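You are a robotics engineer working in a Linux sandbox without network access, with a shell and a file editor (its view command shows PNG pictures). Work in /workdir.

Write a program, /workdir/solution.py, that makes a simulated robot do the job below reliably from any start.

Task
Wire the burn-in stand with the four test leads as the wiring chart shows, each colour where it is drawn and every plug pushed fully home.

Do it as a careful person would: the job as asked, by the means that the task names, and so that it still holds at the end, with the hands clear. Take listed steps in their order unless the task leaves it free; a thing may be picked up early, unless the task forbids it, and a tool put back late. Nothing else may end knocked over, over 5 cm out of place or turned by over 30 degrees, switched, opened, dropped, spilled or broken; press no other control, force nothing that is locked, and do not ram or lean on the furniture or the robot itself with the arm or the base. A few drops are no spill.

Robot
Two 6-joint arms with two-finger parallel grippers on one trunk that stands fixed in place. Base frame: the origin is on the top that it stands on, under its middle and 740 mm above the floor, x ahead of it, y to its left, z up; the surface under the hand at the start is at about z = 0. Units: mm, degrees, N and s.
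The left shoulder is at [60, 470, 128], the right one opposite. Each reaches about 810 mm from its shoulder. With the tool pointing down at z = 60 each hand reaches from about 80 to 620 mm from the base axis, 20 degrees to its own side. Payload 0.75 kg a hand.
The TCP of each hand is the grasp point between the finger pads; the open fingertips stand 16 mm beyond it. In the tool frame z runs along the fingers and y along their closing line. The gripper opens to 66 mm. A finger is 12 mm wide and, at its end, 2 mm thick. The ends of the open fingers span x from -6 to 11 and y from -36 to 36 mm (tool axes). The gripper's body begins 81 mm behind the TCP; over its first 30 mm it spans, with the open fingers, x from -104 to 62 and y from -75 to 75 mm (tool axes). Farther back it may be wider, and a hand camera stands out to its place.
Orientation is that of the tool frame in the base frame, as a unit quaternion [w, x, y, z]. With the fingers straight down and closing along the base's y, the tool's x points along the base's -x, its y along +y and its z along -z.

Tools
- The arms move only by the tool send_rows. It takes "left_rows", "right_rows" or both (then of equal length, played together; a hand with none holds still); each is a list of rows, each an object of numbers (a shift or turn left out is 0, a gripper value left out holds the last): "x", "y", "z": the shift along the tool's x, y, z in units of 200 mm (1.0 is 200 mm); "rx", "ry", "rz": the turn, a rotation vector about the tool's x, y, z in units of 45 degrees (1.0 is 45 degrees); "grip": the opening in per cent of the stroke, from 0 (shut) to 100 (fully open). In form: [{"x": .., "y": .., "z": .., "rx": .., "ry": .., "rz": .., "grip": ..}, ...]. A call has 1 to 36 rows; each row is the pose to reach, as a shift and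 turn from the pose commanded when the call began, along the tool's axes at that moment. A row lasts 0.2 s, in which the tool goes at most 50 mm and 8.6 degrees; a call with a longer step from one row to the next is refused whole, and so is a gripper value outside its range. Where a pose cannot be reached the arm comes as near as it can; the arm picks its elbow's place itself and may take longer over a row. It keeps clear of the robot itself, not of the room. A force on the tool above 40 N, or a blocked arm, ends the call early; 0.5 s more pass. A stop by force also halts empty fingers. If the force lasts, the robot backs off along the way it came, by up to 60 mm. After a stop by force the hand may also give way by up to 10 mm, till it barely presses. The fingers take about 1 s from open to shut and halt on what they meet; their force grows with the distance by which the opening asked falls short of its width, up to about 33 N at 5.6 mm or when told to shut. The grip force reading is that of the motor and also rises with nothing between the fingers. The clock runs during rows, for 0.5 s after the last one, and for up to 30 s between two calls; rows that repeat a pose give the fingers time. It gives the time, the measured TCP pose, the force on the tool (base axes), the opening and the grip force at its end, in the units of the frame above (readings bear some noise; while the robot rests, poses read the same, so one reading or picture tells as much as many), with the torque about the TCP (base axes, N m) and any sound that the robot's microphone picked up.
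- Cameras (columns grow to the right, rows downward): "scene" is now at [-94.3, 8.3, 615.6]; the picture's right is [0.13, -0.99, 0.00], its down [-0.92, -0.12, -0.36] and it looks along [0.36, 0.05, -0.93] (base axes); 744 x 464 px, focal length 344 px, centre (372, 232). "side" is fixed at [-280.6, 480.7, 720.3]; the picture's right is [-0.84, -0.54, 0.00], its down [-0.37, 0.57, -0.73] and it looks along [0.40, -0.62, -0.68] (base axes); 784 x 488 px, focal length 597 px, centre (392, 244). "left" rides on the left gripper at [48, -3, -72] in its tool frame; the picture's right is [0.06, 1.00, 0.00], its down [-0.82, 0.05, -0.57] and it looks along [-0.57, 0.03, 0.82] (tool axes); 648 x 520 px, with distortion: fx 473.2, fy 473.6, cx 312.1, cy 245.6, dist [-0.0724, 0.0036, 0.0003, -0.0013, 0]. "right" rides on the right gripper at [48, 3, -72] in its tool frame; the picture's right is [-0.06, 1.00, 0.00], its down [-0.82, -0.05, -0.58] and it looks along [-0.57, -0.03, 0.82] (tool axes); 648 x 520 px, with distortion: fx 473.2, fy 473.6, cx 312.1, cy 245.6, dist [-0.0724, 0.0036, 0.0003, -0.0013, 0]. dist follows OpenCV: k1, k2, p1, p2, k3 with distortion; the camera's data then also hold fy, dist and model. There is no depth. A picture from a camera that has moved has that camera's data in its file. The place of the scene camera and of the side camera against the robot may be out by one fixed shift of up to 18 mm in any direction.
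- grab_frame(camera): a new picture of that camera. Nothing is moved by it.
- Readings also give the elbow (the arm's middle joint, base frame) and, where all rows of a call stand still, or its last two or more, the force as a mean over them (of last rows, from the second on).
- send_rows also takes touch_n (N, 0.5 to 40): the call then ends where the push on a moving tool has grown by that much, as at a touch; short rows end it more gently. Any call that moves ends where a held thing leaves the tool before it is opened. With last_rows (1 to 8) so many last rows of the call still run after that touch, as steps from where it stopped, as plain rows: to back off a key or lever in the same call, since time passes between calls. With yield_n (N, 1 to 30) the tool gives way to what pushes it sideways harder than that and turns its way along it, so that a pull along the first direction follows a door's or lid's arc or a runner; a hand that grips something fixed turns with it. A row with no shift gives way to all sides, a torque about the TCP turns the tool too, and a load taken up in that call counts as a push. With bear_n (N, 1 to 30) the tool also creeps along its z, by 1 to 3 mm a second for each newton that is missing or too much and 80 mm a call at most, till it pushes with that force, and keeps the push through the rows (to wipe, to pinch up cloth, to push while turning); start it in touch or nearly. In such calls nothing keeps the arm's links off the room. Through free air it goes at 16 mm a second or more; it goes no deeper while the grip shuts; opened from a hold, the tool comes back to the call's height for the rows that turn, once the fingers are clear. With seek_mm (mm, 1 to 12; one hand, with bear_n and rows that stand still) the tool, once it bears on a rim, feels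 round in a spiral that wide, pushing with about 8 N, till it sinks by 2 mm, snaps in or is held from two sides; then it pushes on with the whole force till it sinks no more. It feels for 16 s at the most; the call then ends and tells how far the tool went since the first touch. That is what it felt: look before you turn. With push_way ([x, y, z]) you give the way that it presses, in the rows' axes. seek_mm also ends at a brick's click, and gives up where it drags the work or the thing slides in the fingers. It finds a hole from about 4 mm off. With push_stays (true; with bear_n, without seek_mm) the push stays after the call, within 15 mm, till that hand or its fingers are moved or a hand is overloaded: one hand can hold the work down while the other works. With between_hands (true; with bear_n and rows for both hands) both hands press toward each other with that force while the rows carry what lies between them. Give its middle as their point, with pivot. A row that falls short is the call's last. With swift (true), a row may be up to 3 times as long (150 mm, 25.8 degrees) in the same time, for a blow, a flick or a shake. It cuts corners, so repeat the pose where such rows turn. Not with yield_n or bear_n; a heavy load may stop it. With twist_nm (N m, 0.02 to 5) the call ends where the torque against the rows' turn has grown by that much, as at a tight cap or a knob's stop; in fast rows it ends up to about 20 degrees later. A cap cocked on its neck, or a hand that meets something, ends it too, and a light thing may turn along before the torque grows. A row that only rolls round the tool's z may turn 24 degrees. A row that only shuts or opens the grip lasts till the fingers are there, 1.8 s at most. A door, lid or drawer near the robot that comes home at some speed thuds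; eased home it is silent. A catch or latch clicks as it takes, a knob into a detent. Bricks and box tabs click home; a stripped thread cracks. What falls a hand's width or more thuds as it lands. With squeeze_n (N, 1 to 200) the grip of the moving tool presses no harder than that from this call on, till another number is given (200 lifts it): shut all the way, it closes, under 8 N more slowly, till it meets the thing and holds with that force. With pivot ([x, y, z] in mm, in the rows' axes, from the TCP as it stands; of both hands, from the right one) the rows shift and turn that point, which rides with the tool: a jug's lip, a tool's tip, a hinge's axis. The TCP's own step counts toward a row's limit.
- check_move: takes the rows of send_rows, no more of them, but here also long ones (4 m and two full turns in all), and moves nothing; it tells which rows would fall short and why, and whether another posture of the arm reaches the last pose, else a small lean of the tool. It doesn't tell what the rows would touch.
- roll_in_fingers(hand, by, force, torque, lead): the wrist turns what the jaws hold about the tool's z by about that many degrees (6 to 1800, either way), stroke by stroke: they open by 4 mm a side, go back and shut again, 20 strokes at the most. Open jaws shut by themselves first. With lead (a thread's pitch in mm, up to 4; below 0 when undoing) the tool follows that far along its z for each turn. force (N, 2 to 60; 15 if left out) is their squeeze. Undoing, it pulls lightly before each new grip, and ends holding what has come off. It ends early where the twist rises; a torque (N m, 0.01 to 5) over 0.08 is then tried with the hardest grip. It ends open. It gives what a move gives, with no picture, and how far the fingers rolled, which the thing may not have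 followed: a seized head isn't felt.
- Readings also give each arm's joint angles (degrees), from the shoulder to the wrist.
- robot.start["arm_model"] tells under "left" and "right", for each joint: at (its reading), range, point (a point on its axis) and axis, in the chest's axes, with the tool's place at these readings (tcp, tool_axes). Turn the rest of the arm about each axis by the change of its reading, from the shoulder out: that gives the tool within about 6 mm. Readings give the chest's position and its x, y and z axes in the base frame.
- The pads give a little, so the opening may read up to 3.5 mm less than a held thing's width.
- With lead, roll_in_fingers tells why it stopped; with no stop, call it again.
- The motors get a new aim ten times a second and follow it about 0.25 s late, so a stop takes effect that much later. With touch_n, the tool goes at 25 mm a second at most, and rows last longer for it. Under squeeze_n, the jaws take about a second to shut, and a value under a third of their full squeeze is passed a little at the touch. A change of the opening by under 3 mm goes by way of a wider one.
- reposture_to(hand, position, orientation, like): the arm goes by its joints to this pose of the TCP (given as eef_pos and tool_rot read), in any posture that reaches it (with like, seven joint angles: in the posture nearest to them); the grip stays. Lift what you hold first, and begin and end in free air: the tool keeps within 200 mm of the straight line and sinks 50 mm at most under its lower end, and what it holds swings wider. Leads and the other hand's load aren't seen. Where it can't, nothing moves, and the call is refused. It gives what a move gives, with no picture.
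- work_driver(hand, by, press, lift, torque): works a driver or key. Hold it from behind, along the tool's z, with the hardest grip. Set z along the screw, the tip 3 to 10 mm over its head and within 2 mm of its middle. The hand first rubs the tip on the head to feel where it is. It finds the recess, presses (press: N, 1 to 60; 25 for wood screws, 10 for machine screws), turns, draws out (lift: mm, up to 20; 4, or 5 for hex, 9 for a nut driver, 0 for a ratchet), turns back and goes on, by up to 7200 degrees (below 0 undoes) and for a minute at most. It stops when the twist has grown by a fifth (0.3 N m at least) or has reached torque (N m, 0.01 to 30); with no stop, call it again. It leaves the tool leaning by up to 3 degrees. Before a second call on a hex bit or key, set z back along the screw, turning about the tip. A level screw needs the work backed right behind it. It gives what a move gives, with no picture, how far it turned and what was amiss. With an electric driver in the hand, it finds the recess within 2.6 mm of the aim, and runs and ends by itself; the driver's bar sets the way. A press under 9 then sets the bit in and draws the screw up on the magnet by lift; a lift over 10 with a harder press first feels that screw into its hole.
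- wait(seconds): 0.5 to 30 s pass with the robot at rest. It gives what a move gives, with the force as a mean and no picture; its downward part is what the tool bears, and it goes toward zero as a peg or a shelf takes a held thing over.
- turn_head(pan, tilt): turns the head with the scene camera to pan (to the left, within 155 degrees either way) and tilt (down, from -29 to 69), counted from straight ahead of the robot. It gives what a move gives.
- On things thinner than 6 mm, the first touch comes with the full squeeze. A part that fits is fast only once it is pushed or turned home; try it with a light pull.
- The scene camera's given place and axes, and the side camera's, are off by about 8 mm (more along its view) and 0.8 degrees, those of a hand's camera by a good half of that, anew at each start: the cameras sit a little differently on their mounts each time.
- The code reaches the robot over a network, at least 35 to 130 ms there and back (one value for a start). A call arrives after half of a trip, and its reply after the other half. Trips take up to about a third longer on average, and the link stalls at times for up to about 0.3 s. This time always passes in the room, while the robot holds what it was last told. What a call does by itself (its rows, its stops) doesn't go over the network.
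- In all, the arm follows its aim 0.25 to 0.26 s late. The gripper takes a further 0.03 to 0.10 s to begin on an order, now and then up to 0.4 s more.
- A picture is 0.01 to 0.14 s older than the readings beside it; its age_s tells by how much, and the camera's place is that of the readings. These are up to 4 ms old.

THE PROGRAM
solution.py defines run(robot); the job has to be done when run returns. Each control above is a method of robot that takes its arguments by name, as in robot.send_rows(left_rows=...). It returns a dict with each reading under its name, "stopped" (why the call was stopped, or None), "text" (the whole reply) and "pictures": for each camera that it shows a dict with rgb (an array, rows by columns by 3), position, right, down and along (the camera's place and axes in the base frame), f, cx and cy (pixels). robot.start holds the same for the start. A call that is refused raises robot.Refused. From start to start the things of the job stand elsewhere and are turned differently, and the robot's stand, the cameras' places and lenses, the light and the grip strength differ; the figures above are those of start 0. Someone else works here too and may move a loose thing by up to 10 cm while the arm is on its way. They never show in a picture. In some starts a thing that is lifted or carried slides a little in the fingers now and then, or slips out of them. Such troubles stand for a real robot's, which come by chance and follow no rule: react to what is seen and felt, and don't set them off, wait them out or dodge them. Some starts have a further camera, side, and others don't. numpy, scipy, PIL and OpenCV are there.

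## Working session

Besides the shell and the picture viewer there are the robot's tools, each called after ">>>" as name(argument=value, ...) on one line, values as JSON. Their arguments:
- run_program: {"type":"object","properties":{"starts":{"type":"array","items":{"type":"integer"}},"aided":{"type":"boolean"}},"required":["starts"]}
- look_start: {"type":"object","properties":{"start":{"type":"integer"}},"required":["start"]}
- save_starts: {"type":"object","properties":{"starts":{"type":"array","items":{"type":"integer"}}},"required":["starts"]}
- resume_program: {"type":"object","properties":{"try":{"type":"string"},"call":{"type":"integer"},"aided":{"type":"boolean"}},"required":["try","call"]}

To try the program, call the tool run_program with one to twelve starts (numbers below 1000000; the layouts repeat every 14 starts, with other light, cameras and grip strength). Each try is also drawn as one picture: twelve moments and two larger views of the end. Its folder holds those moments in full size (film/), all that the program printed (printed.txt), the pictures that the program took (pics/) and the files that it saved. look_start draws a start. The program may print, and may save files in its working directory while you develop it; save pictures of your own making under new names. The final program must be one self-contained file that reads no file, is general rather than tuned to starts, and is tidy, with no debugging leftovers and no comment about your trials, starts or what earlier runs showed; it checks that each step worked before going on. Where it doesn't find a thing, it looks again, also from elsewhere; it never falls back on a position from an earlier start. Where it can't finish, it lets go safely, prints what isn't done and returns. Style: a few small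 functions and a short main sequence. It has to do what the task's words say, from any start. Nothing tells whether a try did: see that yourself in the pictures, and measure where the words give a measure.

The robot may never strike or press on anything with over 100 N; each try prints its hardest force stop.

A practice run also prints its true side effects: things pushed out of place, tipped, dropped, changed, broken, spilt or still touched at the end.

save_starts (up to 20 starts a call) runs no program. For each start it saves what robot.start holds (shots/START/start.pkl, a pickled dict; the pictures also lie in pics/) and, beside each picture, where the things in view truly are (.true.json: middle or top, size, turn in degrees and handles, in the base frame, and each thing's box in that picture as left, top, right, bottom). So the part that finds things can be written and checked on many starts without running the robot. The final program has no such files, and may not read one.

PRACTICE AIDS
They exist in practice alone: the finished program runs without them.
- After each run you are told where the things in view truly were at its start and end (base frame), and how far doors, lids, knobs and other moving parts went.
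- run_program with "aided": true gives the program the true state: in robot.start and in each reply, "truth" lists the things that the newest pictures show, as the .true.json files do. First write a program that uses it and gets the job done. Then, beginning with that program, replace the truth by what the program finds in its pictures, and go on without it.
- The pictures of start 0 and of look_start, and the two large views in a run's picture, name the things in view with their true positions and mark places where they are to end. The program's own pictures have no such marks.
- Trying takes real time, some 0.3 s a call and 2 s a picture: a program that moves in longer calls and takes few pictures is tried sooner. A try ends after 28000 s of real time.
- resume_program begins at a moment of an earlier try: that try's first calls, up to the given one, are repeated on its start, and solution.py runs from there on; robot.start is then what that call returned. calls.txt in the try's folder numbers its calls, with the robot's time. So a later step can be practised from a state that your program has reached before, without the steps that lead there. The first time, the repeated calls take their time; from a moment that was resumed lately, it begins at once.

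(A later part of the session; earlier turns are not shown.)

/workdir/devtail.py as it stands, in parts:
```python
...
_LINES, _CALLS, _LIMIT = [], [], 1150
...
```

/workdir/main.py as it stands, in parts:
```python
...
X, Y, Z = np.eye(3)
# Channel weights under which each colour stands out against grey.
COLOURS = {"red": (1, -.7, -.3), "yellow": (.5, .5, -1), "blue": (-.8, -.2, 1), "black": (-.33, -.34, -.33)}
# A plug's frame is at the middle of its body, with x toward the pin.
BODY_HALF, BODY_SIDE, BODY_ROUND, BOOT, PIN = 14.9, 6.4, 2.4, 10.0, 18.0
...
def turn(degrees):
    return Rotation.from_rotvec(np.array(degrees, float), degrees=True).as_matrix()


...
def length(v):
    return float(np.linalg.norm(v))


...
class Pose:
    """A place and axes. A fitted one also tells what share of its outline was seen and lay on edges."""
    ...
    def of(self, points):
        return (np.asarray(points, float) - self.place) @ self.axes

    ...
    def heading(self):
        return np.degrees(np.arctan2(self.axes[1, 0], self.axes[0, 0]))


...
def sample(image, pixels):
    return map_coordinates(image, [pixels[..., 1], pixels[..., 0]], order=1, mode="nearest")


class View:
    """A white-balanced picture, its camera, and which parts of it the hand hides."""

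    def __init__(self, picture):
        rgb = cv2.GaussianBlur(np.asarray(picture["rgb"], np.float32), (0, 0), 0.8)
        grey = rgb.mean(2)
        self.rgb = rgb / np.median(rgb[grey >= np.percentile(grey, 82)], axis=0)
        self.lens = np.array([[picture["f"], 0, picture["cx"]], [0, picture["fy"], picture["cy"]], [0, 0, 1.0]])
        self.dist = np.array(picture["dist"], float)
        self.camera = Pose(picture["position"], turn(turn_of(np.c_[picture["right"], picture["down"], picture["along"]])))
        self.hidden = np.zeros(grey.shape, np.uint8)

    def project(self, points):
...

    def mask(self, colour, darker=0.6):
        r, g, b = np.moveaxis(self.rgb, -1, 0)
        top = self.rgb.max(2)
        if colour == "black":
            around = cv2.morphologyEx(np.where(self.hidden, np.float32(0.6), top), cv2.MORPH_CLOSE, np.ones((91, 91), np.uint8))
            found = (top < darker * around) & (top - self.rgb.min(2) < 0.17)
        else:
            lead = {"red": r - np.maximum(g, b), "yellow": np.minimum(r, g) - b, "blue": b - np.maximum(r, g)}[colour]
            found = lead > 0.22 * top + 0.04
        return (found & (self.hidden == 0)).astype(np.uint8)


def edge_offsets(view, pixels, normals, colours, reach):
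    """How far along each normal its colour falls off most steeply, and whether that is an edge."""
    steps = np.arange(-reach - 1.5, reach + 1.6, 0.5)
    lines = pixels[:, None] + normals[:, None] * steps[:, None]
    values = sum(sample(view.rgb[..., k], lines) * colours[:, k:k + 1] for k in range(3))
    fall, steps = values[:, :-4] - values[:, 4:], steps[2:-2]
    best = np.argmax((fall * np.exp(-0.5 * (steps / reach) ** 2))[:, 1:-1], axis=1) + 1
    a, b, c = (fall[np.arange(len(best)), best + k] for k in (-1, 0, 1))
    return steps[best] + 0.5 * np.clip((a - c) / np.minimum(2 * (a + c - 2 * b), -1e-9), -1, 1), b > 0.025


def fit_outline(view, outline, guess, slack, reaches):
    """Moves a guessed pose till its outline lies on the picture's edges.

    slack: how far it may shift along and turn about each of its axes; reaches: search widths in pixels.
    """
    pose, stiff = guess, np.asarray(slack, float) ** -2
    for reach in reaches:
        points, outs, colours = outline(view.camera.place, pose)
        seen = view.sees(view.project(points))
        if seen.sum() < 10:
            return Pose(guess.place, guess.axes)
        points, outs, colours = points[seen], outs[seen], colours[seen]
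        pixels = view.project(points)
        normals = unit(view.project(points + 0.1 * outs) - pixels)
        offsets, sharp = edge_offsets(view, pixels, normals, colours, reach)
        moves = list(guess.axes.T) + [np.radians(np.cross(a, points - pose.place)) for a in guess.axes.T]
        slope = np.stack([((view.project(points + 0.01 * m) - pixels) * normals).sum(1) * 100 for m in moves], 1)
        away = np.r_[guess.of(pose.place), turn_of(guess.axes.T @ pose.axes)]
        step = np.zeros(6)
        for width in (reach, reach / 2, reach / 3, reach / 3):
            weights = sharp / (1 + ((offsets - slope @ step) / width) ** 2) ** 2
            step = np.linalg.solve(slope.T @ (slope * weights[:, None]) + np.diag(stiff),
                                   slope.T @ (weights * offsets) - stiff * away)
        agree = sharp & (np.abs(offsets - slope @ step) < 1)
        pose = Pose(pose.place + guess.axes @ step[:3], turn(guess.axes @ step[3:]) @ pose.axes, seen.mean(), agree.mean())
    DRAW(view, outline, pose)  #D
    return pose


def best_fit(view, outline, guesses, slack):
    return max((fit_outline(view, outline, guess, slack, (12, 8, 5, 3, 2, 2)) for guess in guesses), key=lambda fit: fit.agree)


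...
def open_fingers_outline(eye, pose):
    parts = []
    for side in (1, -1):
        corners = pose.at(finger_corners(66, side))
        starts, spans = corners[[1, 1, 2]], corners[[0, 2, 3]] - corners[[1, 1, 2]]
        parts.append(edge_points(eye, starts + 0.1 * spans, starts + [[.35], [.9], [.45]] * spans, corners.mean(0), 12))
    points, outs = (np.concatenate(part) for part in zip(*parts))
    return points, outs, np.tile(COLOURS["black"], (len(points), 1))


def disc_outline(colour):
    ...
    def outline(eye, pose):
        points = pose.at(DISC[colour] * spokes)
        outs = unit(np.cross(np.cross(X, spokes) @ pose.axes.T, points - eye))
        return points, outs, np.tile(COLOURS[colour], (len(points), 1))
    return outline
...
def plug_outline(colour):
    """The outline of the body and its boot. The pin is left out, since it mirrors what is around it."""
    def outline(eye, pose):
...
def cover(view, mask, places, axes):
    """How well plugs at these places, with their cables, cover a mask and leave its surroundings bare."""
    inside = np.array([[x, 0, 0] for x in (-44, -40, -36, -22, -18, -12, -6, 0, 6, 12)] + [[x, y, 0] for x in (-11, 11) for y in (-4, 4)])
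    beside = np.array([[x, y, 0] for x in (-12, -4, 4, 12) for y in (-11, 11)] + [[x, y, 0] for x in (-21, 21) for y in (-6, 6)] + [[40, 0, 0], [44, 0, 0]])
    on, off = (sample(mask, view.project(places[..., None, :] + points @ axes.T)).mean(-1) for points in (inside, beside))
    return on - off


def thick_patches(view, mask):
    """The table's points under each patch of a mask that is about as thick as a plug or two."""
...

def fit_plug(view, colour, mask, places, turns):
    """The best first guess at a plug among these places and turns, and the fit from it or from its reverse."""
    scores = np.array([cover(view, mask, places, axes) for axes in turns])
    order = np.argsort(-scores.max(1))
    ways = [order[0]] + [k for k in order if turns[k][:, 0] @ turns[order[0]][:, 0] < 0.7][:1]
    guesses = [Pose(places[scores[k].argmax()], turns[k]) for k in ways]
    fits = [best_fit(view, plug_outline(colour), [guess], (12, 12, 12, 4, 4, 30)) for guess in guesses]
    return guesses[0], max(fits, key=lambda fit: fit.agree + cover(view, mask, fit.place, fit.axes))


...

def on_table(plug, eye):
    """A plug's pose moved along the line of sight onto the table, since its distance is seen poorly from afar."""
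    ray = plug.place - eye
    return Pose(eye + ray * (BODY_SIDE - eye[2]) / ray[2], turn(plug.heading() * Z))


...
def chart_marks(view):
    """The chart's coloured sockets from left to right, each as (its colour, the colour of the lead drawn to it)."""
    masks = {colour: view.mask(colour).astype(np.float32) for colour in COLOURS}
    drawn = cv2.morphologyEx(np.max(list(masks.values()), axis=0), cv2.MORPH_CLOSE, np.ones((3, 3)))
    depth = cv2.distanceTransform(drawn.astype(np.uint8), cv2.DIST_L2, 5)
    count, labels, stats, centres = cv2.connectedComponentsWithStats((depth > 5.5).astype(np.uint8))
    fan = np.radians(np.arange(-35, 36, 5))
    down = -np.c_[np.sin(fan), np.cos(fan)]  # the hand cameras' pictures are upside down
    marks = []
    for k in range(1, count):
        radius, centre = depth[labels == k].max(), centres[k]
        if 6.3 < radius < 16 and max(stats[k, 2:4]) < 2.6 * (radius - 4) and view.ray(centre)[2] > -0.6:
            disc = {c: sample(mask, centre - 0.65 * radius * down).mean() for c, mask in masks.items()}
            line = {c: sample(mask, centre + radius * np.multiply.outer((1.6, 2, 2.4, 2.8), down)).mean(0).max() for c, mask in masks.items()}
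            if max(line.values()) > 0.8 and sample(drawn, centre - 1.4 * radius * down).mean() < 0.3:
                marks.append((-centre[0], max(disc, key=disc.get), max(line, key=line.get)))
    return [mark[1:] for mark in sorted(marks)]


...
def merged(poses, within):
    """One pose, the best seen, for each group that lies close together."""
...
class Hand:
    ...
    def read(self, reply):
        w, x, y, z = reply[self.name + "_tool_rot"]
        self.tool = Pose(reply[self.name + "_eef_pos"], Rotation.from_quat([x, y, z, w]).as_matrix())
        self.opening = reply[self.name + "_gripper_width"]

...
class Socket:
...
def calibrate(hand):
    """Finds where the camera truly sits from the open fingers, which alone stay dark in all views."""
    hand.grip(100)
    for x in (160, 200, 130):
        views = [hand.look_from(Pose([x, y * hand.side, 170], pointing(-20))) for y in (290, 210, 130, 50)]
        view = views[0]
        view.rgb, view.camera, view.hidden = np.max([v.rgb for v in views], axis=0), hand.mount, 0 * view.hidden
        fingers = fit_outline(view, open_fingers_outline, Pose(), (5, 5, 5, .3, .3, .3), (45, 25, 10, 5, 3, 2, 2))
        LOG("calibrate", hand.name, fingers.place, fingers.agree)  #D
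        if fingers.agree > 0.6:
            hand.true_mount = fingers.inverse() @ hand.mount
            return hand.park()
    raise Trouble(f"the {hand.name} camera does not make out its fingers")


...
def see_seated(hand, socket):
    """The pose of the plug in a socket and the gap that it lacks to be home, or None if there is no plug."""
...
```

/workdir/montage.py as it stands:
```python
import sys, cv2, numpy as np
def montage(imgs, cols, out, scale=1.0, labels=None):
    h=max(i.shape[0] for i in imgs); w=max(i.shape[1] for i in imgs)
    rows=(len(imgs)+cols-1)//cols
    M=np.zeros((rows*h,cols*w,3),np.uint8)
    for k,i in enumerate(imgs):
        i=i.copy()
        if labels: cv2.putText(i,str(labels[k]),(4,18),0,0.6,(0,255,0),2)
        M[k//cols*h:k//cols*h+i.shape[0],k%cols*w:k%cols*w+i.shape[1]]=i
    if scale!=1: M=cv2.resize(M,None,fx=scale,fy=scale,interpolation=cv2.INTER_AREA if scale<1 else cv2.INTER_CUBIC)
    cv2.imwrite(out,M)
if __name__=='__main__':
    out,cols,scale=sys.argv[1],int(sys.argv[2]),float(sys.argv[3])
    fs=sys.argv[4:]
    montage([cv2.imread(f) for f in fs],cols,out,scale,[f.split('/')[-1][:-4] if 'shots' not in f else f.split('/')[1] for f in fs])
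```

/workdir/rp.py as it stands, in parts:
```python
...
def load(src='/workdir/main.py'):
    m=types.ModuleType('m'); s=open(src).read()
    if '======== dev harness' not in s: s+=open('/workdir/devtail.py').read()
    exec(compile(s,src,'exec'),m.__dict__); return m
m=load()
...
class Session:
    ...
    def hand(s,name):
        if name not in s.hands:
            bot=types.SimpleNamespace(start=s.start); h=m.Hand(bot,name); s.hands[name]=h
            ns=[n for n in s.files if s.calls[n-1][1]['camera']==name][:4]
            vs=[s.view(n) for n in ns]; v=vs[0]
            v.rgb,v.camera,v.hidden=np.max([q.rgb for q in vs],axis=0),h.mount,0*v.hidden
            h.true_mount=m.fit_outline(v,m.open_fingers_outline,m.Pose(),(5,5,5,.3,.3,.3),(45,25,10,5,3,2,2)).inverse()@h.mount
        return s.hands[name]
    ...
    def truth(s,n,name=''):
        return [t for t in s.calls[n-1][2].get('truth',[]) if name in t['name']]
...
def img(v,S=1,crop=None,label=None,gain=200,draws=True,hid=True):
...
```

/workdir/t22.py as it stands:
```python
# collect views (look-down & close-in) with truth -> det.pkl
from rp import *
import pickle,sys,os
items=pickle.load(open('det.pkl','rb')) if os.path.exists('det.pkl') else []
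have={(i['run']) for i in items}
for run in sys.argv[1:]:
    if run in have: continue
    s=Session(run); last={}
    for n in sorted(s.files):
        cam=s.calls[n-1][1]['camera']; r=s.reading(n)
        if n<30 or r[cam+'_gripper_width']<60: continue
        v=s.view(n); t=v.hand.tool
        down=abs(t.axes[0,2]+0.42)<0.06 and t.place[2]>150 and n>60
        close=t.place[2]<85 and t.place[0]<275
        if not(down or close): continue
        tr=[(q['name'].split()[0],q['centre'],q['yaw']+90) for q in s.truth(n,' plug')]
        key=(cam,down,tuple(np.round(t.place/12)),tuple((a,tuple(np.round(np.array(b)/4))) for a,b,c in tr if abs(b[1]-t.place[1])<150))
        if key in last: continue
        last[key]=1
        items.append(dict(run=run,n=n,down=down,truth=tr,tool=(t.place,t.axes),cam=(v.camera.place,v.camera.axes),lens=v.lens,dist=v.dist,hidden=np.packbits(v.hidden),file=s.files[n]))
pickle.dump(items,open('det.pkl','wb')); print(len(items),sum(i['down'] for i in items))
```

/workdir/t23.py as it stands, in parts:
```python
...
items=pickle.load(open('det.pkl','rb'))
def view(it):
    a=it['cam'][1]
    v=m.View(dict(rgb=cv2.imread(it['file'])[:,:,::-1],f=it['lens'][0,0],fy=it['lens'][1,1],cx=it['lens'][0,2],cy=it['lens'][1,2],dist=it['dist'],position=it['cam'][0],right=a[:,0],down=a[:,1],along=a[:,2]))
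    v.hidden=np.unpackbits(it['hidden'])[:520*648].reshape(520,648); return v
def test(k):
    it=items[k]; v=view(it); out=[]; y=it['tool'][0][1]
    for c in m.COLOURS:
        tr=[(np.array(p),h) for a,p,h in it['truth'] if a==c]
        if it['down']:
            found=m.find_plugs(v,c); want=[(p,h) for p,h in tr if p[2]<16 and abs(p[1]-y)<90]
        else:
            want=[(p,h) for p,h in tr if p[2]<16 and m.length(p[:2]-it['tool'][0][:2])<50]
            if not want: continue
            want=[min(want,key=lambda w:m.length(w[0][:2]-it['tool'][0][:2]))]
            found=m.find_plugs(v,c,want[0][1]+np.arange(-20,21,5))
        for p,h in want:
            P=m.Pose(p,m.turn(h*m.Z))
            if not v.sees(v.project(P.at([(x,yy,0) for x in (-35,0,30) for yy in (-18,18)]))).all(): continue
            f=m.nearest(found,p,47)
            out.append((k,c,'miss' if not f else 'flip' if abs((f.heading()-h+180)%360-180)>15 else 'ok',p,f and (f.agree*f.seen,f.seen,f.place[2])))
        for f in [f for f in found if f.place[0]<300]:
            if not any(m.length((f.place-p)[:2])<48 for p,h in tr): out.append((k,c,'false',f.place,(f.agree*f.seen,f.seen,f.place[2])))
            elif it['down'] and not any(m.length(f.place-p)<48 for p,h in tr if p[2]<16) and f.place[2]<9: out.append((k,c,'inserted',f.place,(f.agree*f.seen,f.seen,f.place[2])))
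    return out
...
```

View /workdir/v/a.png

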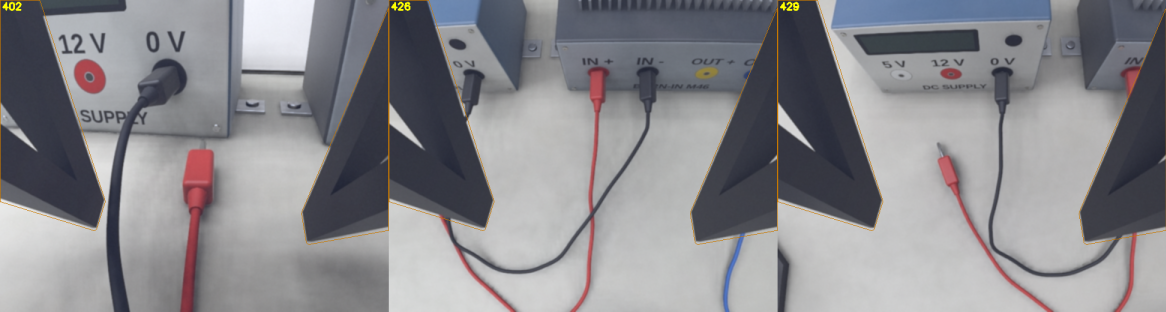

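```bash
cd /workdir && python3 t22.py 020_start141 020_start143 020_start148 020_start149 020_start150 020_start151 020_start152 020_start153 && python3 - <<'E'
s=open('main.py').read()
def rep(a,b):
    global s
    assert s.count(a)==1,(s.count(a),a); s=s.replace(a,b)
a=s.index('def fit_plug'); b=s.index('def on_table')
new='''def closed(mask, size):
    return cv2.morphologyEx(mask, cv2.MORPH_CLOSE, np.ones((size, size), np.uint8))


def colour_maps(view, colour):
    """Masks of a colour, bridged where other leads cross it, each with a soft map that leaves hidden parts open."""
    others = np.max([view.mask(c) for c in COLOURS if c != colour], axis=0)
    for darker in (0.45, 0.57, 0.7) if colour == "black" else (1,):
        mask = view.mask(colour, darker)
        mask = closed(mask | others & closed(mask, 15), 5)
        yield mask, cv2.GaussianBlur(np.maximum(mask, np.float32(0.5) * (others | view.hidden)), (0, 0), 2)


def fit_plug(view, colour, soft, places, headings):
    """The best first guess at a plug among places and headings, and the fit from it or its reverse if that is good."""
    turns = [turn(angle * Z) for angle in headings]
    scores = np.array([cover(view, soft, places, axes) for axes in turns])
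    order = np.argsort(-scores.max(1))
    ways = [order[0]] + [k for k in order if turns[k][:, 0] @ turns[order[0]][:, 0] < 0.7][:1]
    guesses = [Pose(places[scores[k].argmax()], turns[k]) for k in ways]
    fits = [best_fit(view, plug_outline(colour), [guess], (12, 12, 12, 4, 4, 30)) for guess in guesses]
    merits = [fit.agree * fit.seen + cover(view, soft, fit.place, fit.axes) for fit in fits]
    plug = fits[np.argmax(merits)]
    plug.merit = max(merits)  #D
    return guesses[0], [plug] if plug.agree * plug.seen > 0.5 and max(merits) > 1.0 else []


def find_plugs(view, colour):
    """The plugs of one colour that lie on the table."""
    found = []
    for mask, soft in colour_maps(view, colour):
        for places in thick_patches(view, mask):
            while len(places) > 3:
                guess, fits = fit_plug(view, colour, soft, places, range(0, 360, 6))
                found += fits
                places = places[np.any(np.abs(guess.of(places)) > (24, 8, 99), axis=1)]
    return merged(found, 11)


def refind_plug(view, colour, plug, within):
    """A plug as seen from near by, where it is expected within some distance."""
    steps = np.arange(-within, within + 1, 2)
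    places = plug.place + np.array([(x, y, 0) for x in steps for y in steps])
    fits = [fit for _, soft in colour_maps(view, colour)
            for fit in fit_plug(view, colour, soft, places, plug.heading() + np.arange(-15, 16, 5))[1]]
    return max(fits, key=lambda fit: fit.agree * fit.seen, default=None)


'''
s=s[:a]+new+s[b:]
rep('def mask(self, colour, darker=0.6)','def mask(self, colour, darker=0.45)')
rep('masks = {colour: view.mask(colour).astype','masks = {colour: view.mask(colour, 0.6).astype')
open('main.py','w').write(s)
s=open('t23.py').read()
s=s.replace("found=m.find_plugs(v,c,want[0][1]+np.arange(-20,21,5))","found=[f for f in [m.refind_plug(v,c,m.Pose([*want[0][0][:2],5],m.turn(want[0][1]*m.Z)),32)] if f]").replace("f.agree*f.seen,f.seen,","f.agree*f.seen,f.merit,")
s=s.replace("for x in (-35,0,30) for yy in (-18,18)","for x in ((-35,0,30) if it['down'] else (-10,10)) for yy in ((-18,18) if it['down'] else (0,))")
open('t23.py','w').write(s)
E
cat > t24.py <<'E'
import pickle,numpy as np
r=pickle.load(open('/workdir/det_res.pkl','rb')); items=pickle.load(open('/workdir/det.pkl','rb'))
for down in (True,False):
  for kind in ('ok','false','inserted','flip'):
    for black in (True,False):
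        a=np.array([x[4] for x in r if x[2]==kind and (x[1]=='black')==black and items[x[0]]['down']==down])
        if len(a): 
            o=np.argsort(a[:,1]); 
            print('down' if down else 'close',kind,'black' if black else 'col',len(a),' '.join('%.2f/%.2f'%(q[0],q[1]) for q in (a[o][:10] if kind=='ok' else a[o][::-1][:10])), 'z',np.percentile(a[:,2],[0,5,50,95,100]).round())
E
OMP_NUM_THREADS=1 timeout 570 python3 t23.py miss flip; python3 t24.py
```

```text
829 543
347.03201699256897 [((np.False_, 'black', 'miss'), 7), ((np.False_, 'black', 'ok'), 58), ((np.False_, 'blue', 'miss'), 1), ((np.False_, 'blue', 'ok'), 63), ((np.False_, 'red', 'ok'), 48), ((np.False_, 'yellow', 'miss'), 1), ((np.False_, 'yellow', 'ok'), 80), ((True, 'black', 'false'), 113), ((True, 'black', 'flip'), 22), ((True, 'black', 'inserted'), 7), ((True, 'black', 'miss'), 1), ((True, 'black', 'ok'), 113), ((True, 'blue', 'flip'), 6), ((True, 'blue', 'inserted'), 5), ((True, 'blue', 'ok'), 134), ((True, 'red', 'flip'), 2), ((True, 'red', 'inserted'), 1), ((True, 'red', 'miss'), 2), ((True, 'red', 'ok'), 116), ((True, 'yellow', 'inserted'), 3), ((True, 'yellow', 'ok'), 153)]
down ok black 113 0.89/1.59 0.84/1.68 0.98/1.68 0.94/1.70 0.94/1.72 0.93/1.72 0.98/1.74 0.93/1.74 1.00/1.75 1.00/1.76 z [-2. -1.  4.  8. 10.]
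down ok col 403 0.55/1.15 0.63/1.26 0.68/1.27 0.62/1.43 0.76/1.46 0.89/1.48 0.65/1.53 0.93/1.56 0.93/1.58 0.93/1.64 z [-32. -10.  -1.   5.  52.]
down false black 113 0.70/1.44 0.62/1.43 0.71/1.43 0.60/1.40 0.68/1.37 0.66/1.33 0.66/1.31 0.69/1.31 0.70/1.30 0.51/1.29 z [-39. -26.   8.  57.  69.]
down inserted black 7 0.64/1.21 0.52/1.17 0.56/1.13 0.56/1.10 0.57/1.08 0.62/1.02 0.54/1.01 z [-26. -22.  -6.   7.   8.]
down inserted col 9 0.88/1.62 0.84/1.61 0.57/1.39 0.70/1.35 0.67/1.28 0.61/1.15 0.51/1.05 0.51/1.02 0.57/1.01 z [-6. -5.  3.  8.  8.]
down flip black 22 0.96/1.84 0.96/1.84 0.96/1.84 0.96/1.84 0.95/1.84 0.95/1.83 0.95/1.83 0.95/1.83 0.94/1.82 0.94/1.81 z [-8. -8. -2. 38. 39.]
down flip col 8 0.98/1.89 0.97/1.89 0.96/1.88 0.95/1.85 0.92/1.83 0.90/1.83 0.57/1.11 0.52/1.08 z [-1. -1.  3. 36. 48.]
close ok black 58 0.54/1.16 0.56/1.18 0.56/1.20 0.68/1.21 0.74/1.29 0.95/1.37 0.99/1.44 1.00/1.51 0.99/1.54 1.00/1.55 z [ 2.  4.  6. 12. 27.]
close ok col 191 0.52/1.29 0.64/1.30 0.52/1.33 0.52/1.37 0.65/1.51 0.75/1.61 0.78/1.61 0.64/1.62 0.77/1.63 0.83/1.69 z [-3.  0.  5. 12. 22.]
```

View /workdir/v/a.png

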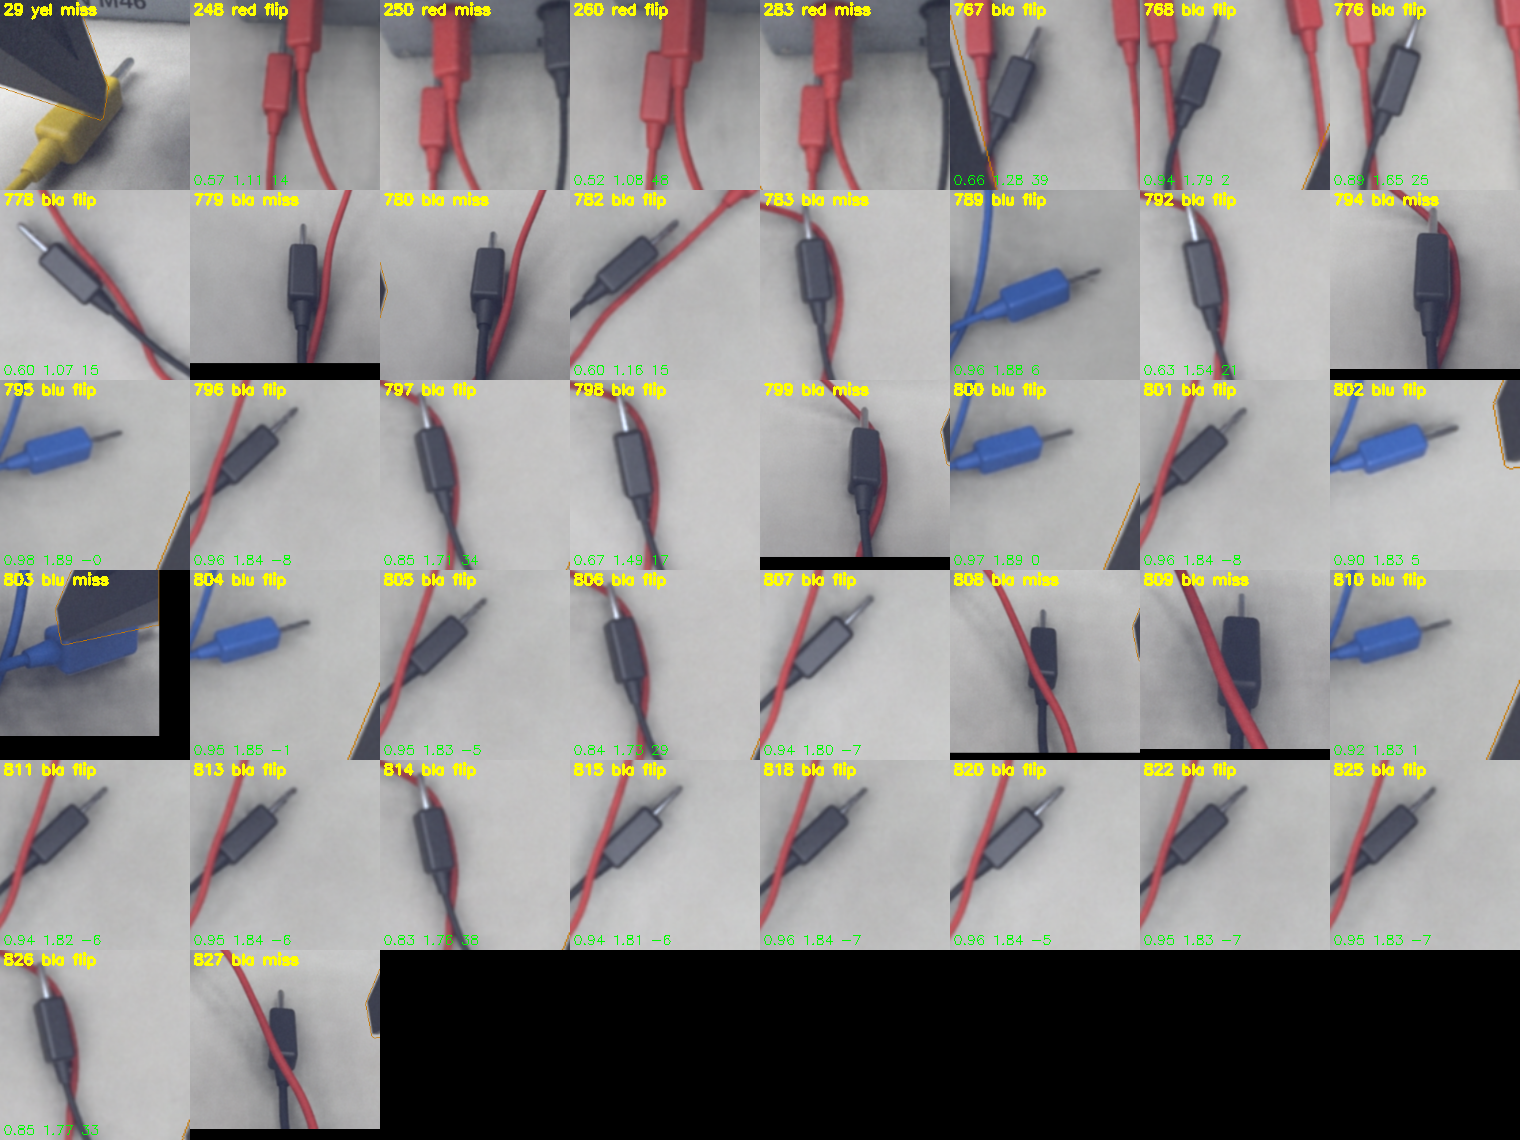

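```bash
cd /workdir && python3 - <<'E'
s=open('main.py').read()
def rep(a,b,n=1):
    global s
    assert s.count(a)==n,(s.count(a),a); s=s.replace(a,b)
rep('''# Channel weights under which each colour stands out against grey.
COLOURS = {"red": (1, -.7, -.3), "yellow": (.5, .5, -1), "blue": (-.8, -.2, 1), "black": (-.33, -.34, -.33)}
''','''COLOURS = ("red", "yellow", "blue", "black")
''')
rep('''        self.rgb = rgb / np.median(rgb[grey >= np.percentile(grey, 82)], axis=0)
''','''        self.rgb = rgb / np.median(rgb[grey >= np.percentile(grey, 82)], axis=0)
        r, g, b = np.moveaxis(self.rgb, -1, 0)
        self.shade = {"red": r - np.maximum(g, b), "yellow": np.minimum(r, g) - b,
                      "blue": b - np.maximum(r, g), "black": -self.rgb.max(2)}
''')
a=s.index('        r, g, b = np.moveaxis(self.rgb, -1, 0)\n        top'); b=s.index('def fit_outline')
s=s[:a]+'''        top = -self.shade["black"]
        if colour == "black":
            around = closed(np.where(self.hidden, np.float32(0.6), top), 91)
            found = (top < darker * around) & (top - self.rgb.min(2) < 0.17)
        else:
            found = self.shade[colour] > 0.22 * top + 0.04
        return (found & (self.hidden == 0)).astype(np.uint8)


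def edge_offsets(image, pixels, normals, reach):
    """How far along each normal an image falls off most steeply, and whether that is an edge."""
    steps = np.arange(-reach - 1.5, reach + 1.6, 0.5)
    values = sample(image, pixels[:, None] + normals[:, None] * steps[:, None])
    fall, steps = values[:, :-4] - values[:, 4:], steps[2:-2]
    best = np.argmax((fall * np.exp(-0.5 * (steps / reach) ** 2))[:, 1:-1], axis=1) + 1
    a, b, c = (fall[np.arange(len(best)), best + k] for k in (-1, 0, 1))
    return steps[best] + 0.5 * np.clip((a - c) / np.minimum(2 * (a + c - 2 * b), -1e-9), -1, 1), b > 0.025


'''+s[b:]
rep('''def closed(mask, size):
    return cv2.morphologyEx(mask, cv2.MORPH_CLOSE, np.ones((size, size), np.uint8))


''','')
rep('''class View:''','''def closed(image, size):
    return cv2.morphologyEx(image, cv2.MORPH_CLOSE, np.ones((size, size), np.uint8))


class View:''')
rep('points, outs, colours = outline(','points, outs, colour = outline(')
rep('points, outs, colours = points[seen], outs[seen], colours[seen]','points, outs = points[seen], outs[seen]')
rep('edge_offsets(view, pixels, normals, colours, reach)','edge_offsets(view.shade[colour], pixels, normals, reach)')
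rep('np.tile(COLOURS["black"], (len(points), 1))','"black"')
rep('np.tile(COLOURS[colour], (len(points), 1))','colour',2)
rep('''        view.rgb, view.camera, view.hidden = np.max([v.rgb for v in views], axis=0), hand.mount, 0 * view.hidden
''','''        view.shade["black"] = np.min([v.shade["black"] for v in views], axis=0)
        view.camera, view.hidden = hand.mount, 0 * view.hidden
''')
rep('drawn = cv2.morphologyEx(np.max(list(masks.values()), axis=0), cv2.MORPH_CLOSE, np.ones((3, 3)))','drawn = closed(np.max(list(masks.values()), axis=0), 3)')
rep('''def fit_plug(view, colour, soft, places, headings):''','''def fit_plug(view, colour, soft, places, headings, least):''')
rep('max(merits) > 1.0 else','max(merits) > least else')
rep('range(0, 360, 6))\n                found','range(0, 360, 6), 1.5 if colour == "black" else 1.1)\n                found')
rep('np.arange(-15, 16, 5))[1]]','np.arange(-15, 16, 5), 1)[1]]')
open('main.py','w').write(s)
s=open('rp.py').read()
s=s.replace("v.rgb,v.camera,v.hidden=np.max([q.rgb for q in vs],axis=0),h.mount,0*v.hidden","v.shade['black'],v.camera,v.hidden=np.min([q.shade['black'] for q in vs],axis=0),h.mount,0*v.hidden")
open('rp.py','w').write(s)
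s=open('t23.py').read()
s=s.replace("m.turn(want[0][1]*m.Z)),32)","m.turn((want[0][1]+180*(np.cos(np.radians(want[0][1]))*-it['tool'][1][0,0]+np.sin(np.radians(want[0][1]))*-it['tool'][1][1,0]<0))*m.Z)),32)")
s=s.replace("abs((f.heading()-h+180)%360-180)>15","(abs((f.heading()-h+180)%360-180) if '153' not in it['run'] else abs((f.heading()-h+90)%180-90))>15")
s=s.replace("        tr=[(np.array(p),h) for a,p,h in it['truth'] if a==c]\n","        tr=[(np.array(p),h) for a,p,h in it['truth'] if a==c]\n        if not any(p[2]<16 for p,h in tr) and k%3: continue\n")
open('t23.py','w').write(s)
E
OMP_NUM_THREADS=1 timeout 570 python3 t23.py miss flip false; python3 t24.py
```

```text
194.84559321403503 [((np.False_, 'black', 'miss'), 2), ((np.False_, 'black', 'ok'), 63), ((np.False_, 'blue', 'miss'), 1), ((np.False_, 'blue', 'ok'), 63), ((np.False_, 'red', 'ok'), 48), ((np.False_, 'yellow', 'miss'), 1), ((np.False_, 'yellow', 'ok'), 80), ((True, 'black', 'miss'), 2), ((True, 'black', 'ok'), 134), ((True, 'blue', 'inserted'), 1), ((True, 'blue', 'ok'), 140), ((True, 'red', 'flip'), 4), ((True, 'red', 'miss'), 1), ((True, 'red', 'ok'), 115), ((True, 'yellow', 'miss'), 1), ((True, 'yellow', 'ok'), 152)]
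down ok black 134 0.85/1.53 0.89/1.59 0.85/1.66 0.94/1.66 0.94/1.70 0.94/1.72 0.93/1.72 0.98/1.74 0.93/1.74 1.00/1.75 z [-11. -10.   4.   9.  26.]
down ok col 407 0.52/1.12 0.59/1.21 0.68/1.28 0.59/1.40 0.90/1.49 0.92/1.57 0.97/1.60 0.92/1.62 0.94/1.65 0.75/1.66 z [-32.  -9.  -1.   5.  11.]
down inserted col 1 0.77/1.53 z [1. 1. 1. 1. 1.]
down flip col 4 0.54/1.26 0.56/1.22 0.52/1.19 0.57/1.11 z [ 4.  6. 21. 35. 37.]
close ok black 63 0.66/1.19 1.00/1.38 0.64/1.39 0.98/1.40 0.99/1.44 0.74/1.50 1.00/1.51 0.98/1.52 0.74/1.54 0.88/1.55 z [ 2.  4.  6. 13. 19.]
close ok col 191 0.51/1.27 0.65/1.30 0.51/1.35 0.54/1.37 0.60/1.45 0.63/1.61 0.79/1.61 0.76/1.62 0.83/1.67 0.82/1.68 z [-2.  1.  5. 12. 22.]
```

View /workdir/v/a.png

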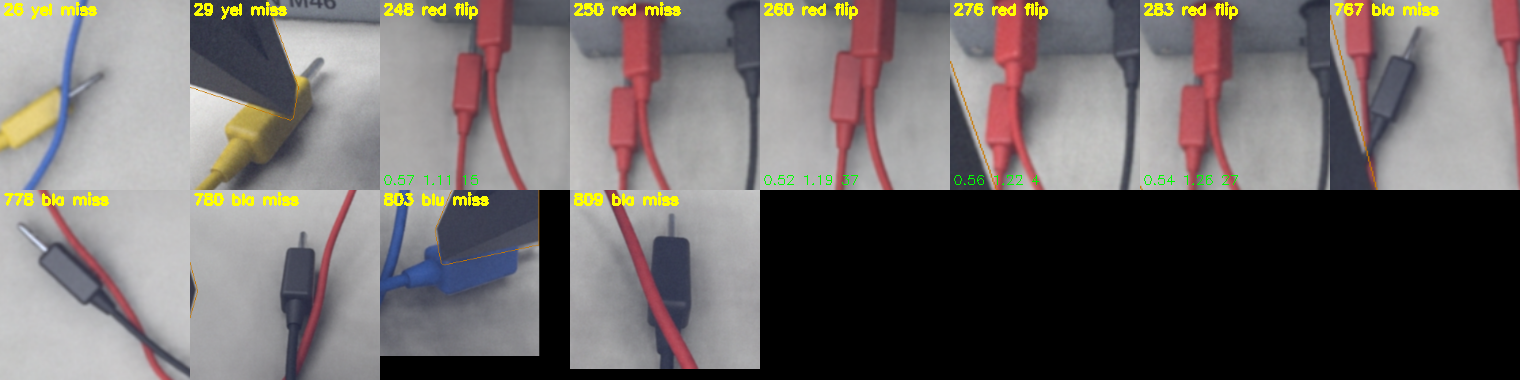

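```bash
cd /workdir && cat t18.py; cat mkexp.py; cat e2.py
```

```text
from rp import *
import pickle,sys
def collect(runs):
    out=[]
    for run in runs:
        S=Session(run); mod=load(S.dir+'/solution.py'); orig=mod.see_seated
        def ss(hand,socket):
            pose=socket.pose; r=orig(hand,socket); n=len(mod._CALLS); v=S.cur
            T=[t for t in S.truth(n,socket.lead+' plug') if t['centre'][2]>25]
            t=min(T,key=lambda t:abs(t['centre'][1]-pose.place[1]),default=None)
            out.append(dict(run=run,n=n,colour=socket.colour,lead=socket.lead,disc=(pose.place,pose.axes),cam=(v.camera.place,v.camera.axes),rgb=v.rgb.astype(np.float16),lens=v.lens,dist=v.dist,hidden=S.hid,x=t and t['centre'][0],old=r and -r[1])); return r
        mod.see_seated=ss; ol=mod.Hand.look
        def look(h): v=ol(h); S.cur=v; S.hid=v.hidden.copy(); return v
        mod.Hand.look=look; S.replay(mod=mod)
    return out
def mk(r):
    v=m.View.__new__(m.View); v.rgb=r['rgb'].astype(np.float32); v.lens,v.dist=r['lens'],r['dist']; v.camera=m.Pose(*r['cam']); v.hidden=r['hidden'].copy(); return v
def measure(r):
    v=mk(r); v.draws=[]; m.DRAW=lambda vv,o,p:vv.draws.append((vv.project(o(vv.camera.place,p)[0]),p))
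    h=types.SimpleNamespace(travel=lambda *a:0,look=lambda:v); m._LINES.clear()
    res=m.see_seated(h,m.Socket(r['colour'],r['lead'],m.Pose(*r['disc']))); return res,v,m._LINES[-1]
if __name__=='__main__':
    if len(sys.argv)>1: pickle.dump(collect(sys.argv[1:]),open('seat.pkl','wb'))
    for r in pickle.load(open('seat.pkl','rb')):
        res,v,l=measure(r); print(r['run'][-2:],r['n'],r['lead'][:3],'true',r['x'] and r['x']-279,l[12:34],end=' | ')
"""mkexp.py RUN N EXPFILE : solution.py = main.py + devtail + EXPFILE; state of the replayed run at call N is injected as STATE"""
import sys, pickle, inspect, types, numpy as np
import rp
run,N,f=sys.argv[1],int(sys.argv[2]),sys.argv[3]
S=rp.Session(run); mod=rp.load(S.dir+'/solution.py'); st={'n':0}; state={}
def flat(v):
    if isinstance(v,mod.Pose): return ('Pose',v.place.tolist(),v.axes.tolist())
    if isinstance(v,mod.Hand): return ('Hand',v.name,flat(v.mount),flat(v.true_mount),flat(v.held))
    if isinstance(v,mod.Socket): return ('Socket',v.colour,v.lead,flat(v.pose),v.filled_by and v.filled_by.name)
    if isinstance(v,mod.Bench): return ('Bench',flat(v.sockets),{c:flat(p) for c,p in v.plugs.items()})
    if isinstance(v,list): return [flat(x) for x in v]
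    if isinstance(v,(str,int,float)): return v
    if isinstance(v,np.floating): return float(v)
class Bot:
    start=S.start; replay=True
    class Refused(Exception): pass
    def __getattr__(b,name):
        def call(**kw):
            st['n']+=1
            if st['n']>N:
                for fr in inspect.stack()[::-1]:
                    if fr.frame.f_globals is mod.__dict__:
                        for k,v in fr.frame.f_locals.items():
                            if k in('hand','hands','socket','bench','disc','plug'): state[k]=flat(v)
                raise rp.Done()
            return S.reply(st['n'])
        return call
try: mod.run(Bot())
except rp.Done: pass
src=open('main.py').read()+f'''
STATE={state!r}
def unflat(v,robot,cache={{}}):
    if isinstance(v,list): return [unflat(x,robot) for x in v]
    if not isinstance(v,tuple): return v
    if v[0]=="Pose": return Pose(v[1],np.array(v[2]))
    if v[0]=="Socket":
        s=Socket(v[1],v[2],unflat(v[3],robot)); s.filled_by=cache.get(v[4]); return s
    if v[0]=="Bench":
        b=Bench(unflat(v[1],robot)); b.plugs={{c:unflat(p,robot) for c,p in v[2].items()}}; return b
    if v[1] not in cache:
        h=Hand.__new__(Hand); h.robot,h.name,h.side=robot,v[1],1 if v[1]=="left" else -1
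        h.mount,h.true_mount=unflat(v[2],robot),unflat(v[3],robot); h.held=unflat(v[4],robot); h.read(robot.start); cache[v[1]]=h
    return cache[v[1]]
def run(robot):
    import types
    experiment(robot,types.SimpleNamespace(**{{k:unflat(v,robot) for k,v in STATE.items()}}))
'''+open(f).read()+open('devtail.py').read()
compile(src,'s','exec'); open('solution.py','w').write(src); print('ok',list(state), S.calls[N-1][0])

def stroke(hand, way, back, shift):
    rows = [hand.row(hand.tool.shifted(shift - k * back * way)) for k in (1, 1, .5, .2, 0, 0)]
    return hand.send(rows)

def experiment(robot, s):
    hand, socket = s.hand, s.socket
    disc = socket.pose
    rng = np.random.default_rng(1)
    for trial in range(9):
        LOG("=== trial", trial % 3)
        hand.settle(before(disc, hand.held, 40).shifted(np.r_[0, rng.uniform(-5, 5, 2)]), 6)
        disc, tip = track(hand, socket, disc, 20)
        way = disc.axes[:, 0]
        hand.move(before(disc, hand.held, 15))
        disc, tip = track(hand, socket, disc)
        for k, gap in enumerate((6, 3, 3, 3)):
            if trial % 3: stroke(hand, way, 25, disc.axes @ (-3 * X - tip))
            else: hand.move(before(disc, hand.held, gap))
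            disc, tip = track(hand, socket, disc)
            if length(tip[1:]) < 1.0 and tip[0] > -6: break
        if trial % 3 == 2:
            r = hand.move(hand.tool.shifted((11 - tip[0]) * way), 2.5)
        else:
            t = hand.send([{}])["clock"]
            r = hand.bear(9, way, 10, seek_mm=5); LOG("advance F t", r["clock"] - t)
        LOG("advance F", np.array(r["right_contact_force"]))
        disc, tip = track(hand, socket, disc)
        hand.move(hand.tool.shifted(-35 * way), 8)
```

```bash
cd /workdir && python3 - <<'E'
s=open('main.py').read()
def rep(a,b,n=1):
    global s
    assert s.count(a)==n,(s.count(a),a); s=s.replace(a,b)
rep('''    return max((fit_outline(view, outline, guess, slack, (12, 8, 5, 3, 2, 2)) for guess in guesses), key=lambda fit: fit.agree)
''','''    fits = [fit_outline(view, outline, guess, slack, reaches) for guess in guesses for reaches in ((12, 8, 5, 3, 2, 2), (4, 3, 2, 2))]
    return max(fits, key=lambda fit: fit.agree)
''')
open('main.py','w').write(s)
E
cat > t25.py <<'E'
from t23 import *
ims=[]
for k in map(int,sys.argv[1:]):
    draws=[]
    m.DRAW=lambda v,o,p: draws.append((v.project(o(v.camera.place,p)[0]),p,o(v.camera.place,p)[2]))
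    r=test(k); print([(x[1],x[2],x[4] and np.round(x[4],2)) for x in r])
    v=view(items[k]); c=[x for x in r if x[1]=='black'][0]
    u=v.project(c[3]); d=[x for x in draws if x[2]=='black' and m.length(x[0].mean(0)-u)<70]; d.sort(key=lambda x:-x[1].agree)
    v.draws=[x[:2] for x in d[:1]]; u=np.array([648,520])-d[0][0].mean(0); R=50 if items[k]['down'] else 100
    ims.append(img(v,150/R,[max(u[0]-R,0),max(u[1]-R,0),u[0]+R,u[1]+R],'%d %.2f'%(k,d[0][1].agree)))
montage(ims,5,'v/a.png',1)
E
python3 t25.py 767 778 780 809 799
```

```text
[('red', 'ok', array([ 1. ,  1.9, -2.4])), ('black', 'miss', None)]
[('black', 'miss', None)]
[('black', 'miss', None)]
[('black', 'miss', None)]
[('black', 'ok', array([ 0.9,  1.6, 13.2]))]
```

View /workdir/v/a.png

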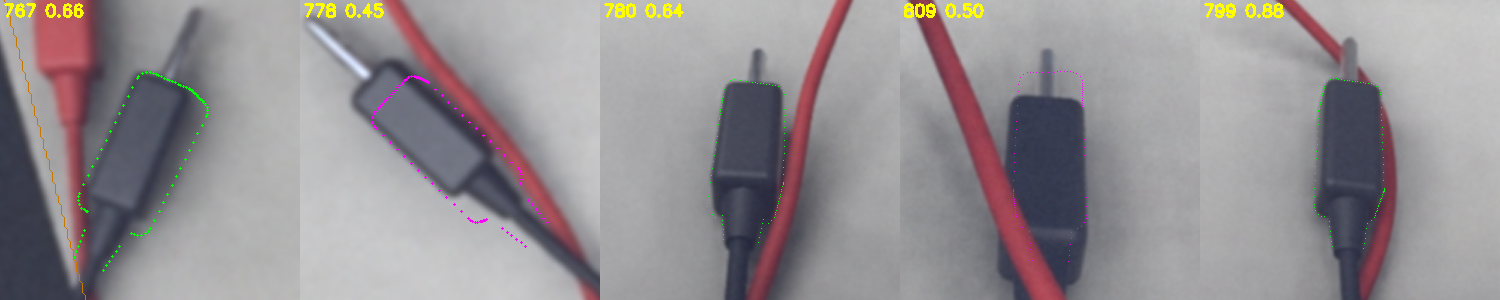

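```bash
cd /workdir && cat > t18.py <<'E'
from rp import *
import pickle,sys,os,re
from multiprocessing import Pool
def collect(run):
    S=Session(run); out=[]; disc=None; L=open(S.dir+'/log.txt').read().split('\n')
    f=lambda t:[float(x) for x in re.findall(r'-?\d+\.\d+',t)]
    discs=[(int(l.split()[0]),f(l)) for l in L if re.match(r' *\d+ disc ',l)]
    for l in L:
        if ' seated ' in l:
            n=int(l.split()[0]); v=S.view(n); t=v.hand.tool
            d=min([d for k,d in discs if k<n],key=lambda d:m.length(np.array(d[:3])+(-55,0,57)-t.place))
            T=[q for q in S.truth(n,' plug') if q['centre'][2]>30]
            q=min(T,key=lambda q:abs(q['centre'][1]-d[1])); lead=q['name'].split()[0]; y=q['centre'][1]
            ys=[p['centre'][1] for p in S.start['truth'] if 0]
            col={'red':'red','black':'black'}.get(lead) or ({'yellow':'red','blue':'black'}[lead] if y<-160 else lead)
            out.append(dict(run=run,n=n,colour=col,lead=lead,disc=(np.array(d[:3]),m.turn(d[3:6])),cam=(v.camera.place,v.camera.axes),file=S.files[n],lens=v.lens,dist=v.dist,hidden=np.packbits(v.hidden),x=q['centre'][0],old=f(l)[0]))
    return out
from t23 import view
def measure(r):
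    v=view(r); v.draws=[]; m.DRAW=lambda vv,o,p:vv.draws.append((vv.project(o(vv.camera.place,p)[0]),p))
    h=types.SimpleNamespace(travel=lambda *a:0,look=lambda:v,look_from=lambda *a:v); m._LINES.clear()
    res=m.see_seated(h,m.Socket(r['colour'],r['lead'],m.Pose(*r['disc']))); return res,v
def gap(r):
    res=measure(r)[0]; return (res[1],res[0].agree) if res else (99,0)
if __name__=='__main__':
    R=pickle.load(open('seat.pkl','rb')) if os.path.exists('seat.pkl') else []
    with Pool(2) as p:
        R+=sum(p.map(collect,[a for a in sys.argv[1:] if a not in {r['run'] for r in R}]),[]); pickle.dump(R,open('seat.pkl','wb'))
        G=p.map(gap,R)
    for x in sorted({r['x'] for r in R},reverse=True):
        if x==279:
            for key in sorted({(r['lead'],r['colour']) for r in R}):
                a=np.array([(g[0],-r['old']) for r,g in zip(R,G) if r['x']==x and (r['lead'],r['colour'])==key]); print(x,key,len(a),'new',np.percentile(a[:,0],[0,10,50,90,100]),'old',np.percentile(a[:,1],[0,10,50,90,100]))
        else: print(x,' '.join('%s%.1f(%.1f)'%(r['lead'][:3],g[0],-r['old']) for r,g in zip(R,G) if r['x']==x))
    pickle.dump(G,open('seat_res.pkl','wb'))
E
rm seat.pkl; OMP_NUM_THREADS=1 python3 t18.py 019_start0 019_start5 019_start6 019_start7 020_start141 020_start143 020_start148 020_start149 020_start150 020_start151 020_start152 020_start153
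```

```text
279.0 ('black', 'black') 38 new [-0.5 -0.4 -0.1  0.1  0.4] old [-0.5 -0.4 -0.1  0.1  0.4]
279.0 ('blue', 'black') 22 new [-0.8 -0.4 -0.3 -0.1  0. ] old [-0.6 -0.5 -0.3 -0.2  2.6]
279.0 ('blue', 'blue') 18 new [-0.2 -0.2 -0.1  0.2  0.2] old [-0.2 -0.2  0.   0.2  0.2]
279.0 ('red', 'red') 40 new [-0.7 -0.5 -0.1  0.5  0.8] old [-2.1 -0.5  0.   0.4  0.8]
279.0 ('yellow', 'red') 23 new [-0.1 -0.   0.3  0.7  0.9] old [-0.1  0.   0.2  0.6  0.9]
279.0 ('yellow', 'yellow') 21 new [-1.2 -0.7 -0.4 -0.1  0. ] old [-0.7 -0.5 -0.2 -0.1  0. ]
278.0 red1.0(0.9) blu0.2(0.3) red1.0(1.0) blu0.6(0.0) red0.4(0.3) blu0.5(0.5) blu0.8(0.8) red1.1(1.1) red1.2(1.1) blu0.1(0.1)
277.0 yel2.4(2.5) red2.3(2.4) bla1.7(1.7) bla1.3(1.3) yel2.3(2.2)
276.0 blu2.9(5.0) bla2.8(2.8) blu3.0(2.9) yel2.2(2.1)
275.0 red4.0(3.9) blu4.1(4.2) yel3.2(3.6)
274.0 blu5.2(5.1) red3.8(3.9) red4.8(4.8)
273.0 bla5.9(5.9) bla5.2(5.2) red5.8(5.9) blu6.4(6.4)
272.0 red7.2(7.2) yel7.1(7.4) blu6.6(6.7) yel6.5(6.8) bla6.4(6.4) red6.8(7.0)
266.0 yel13.2(13.9)
```

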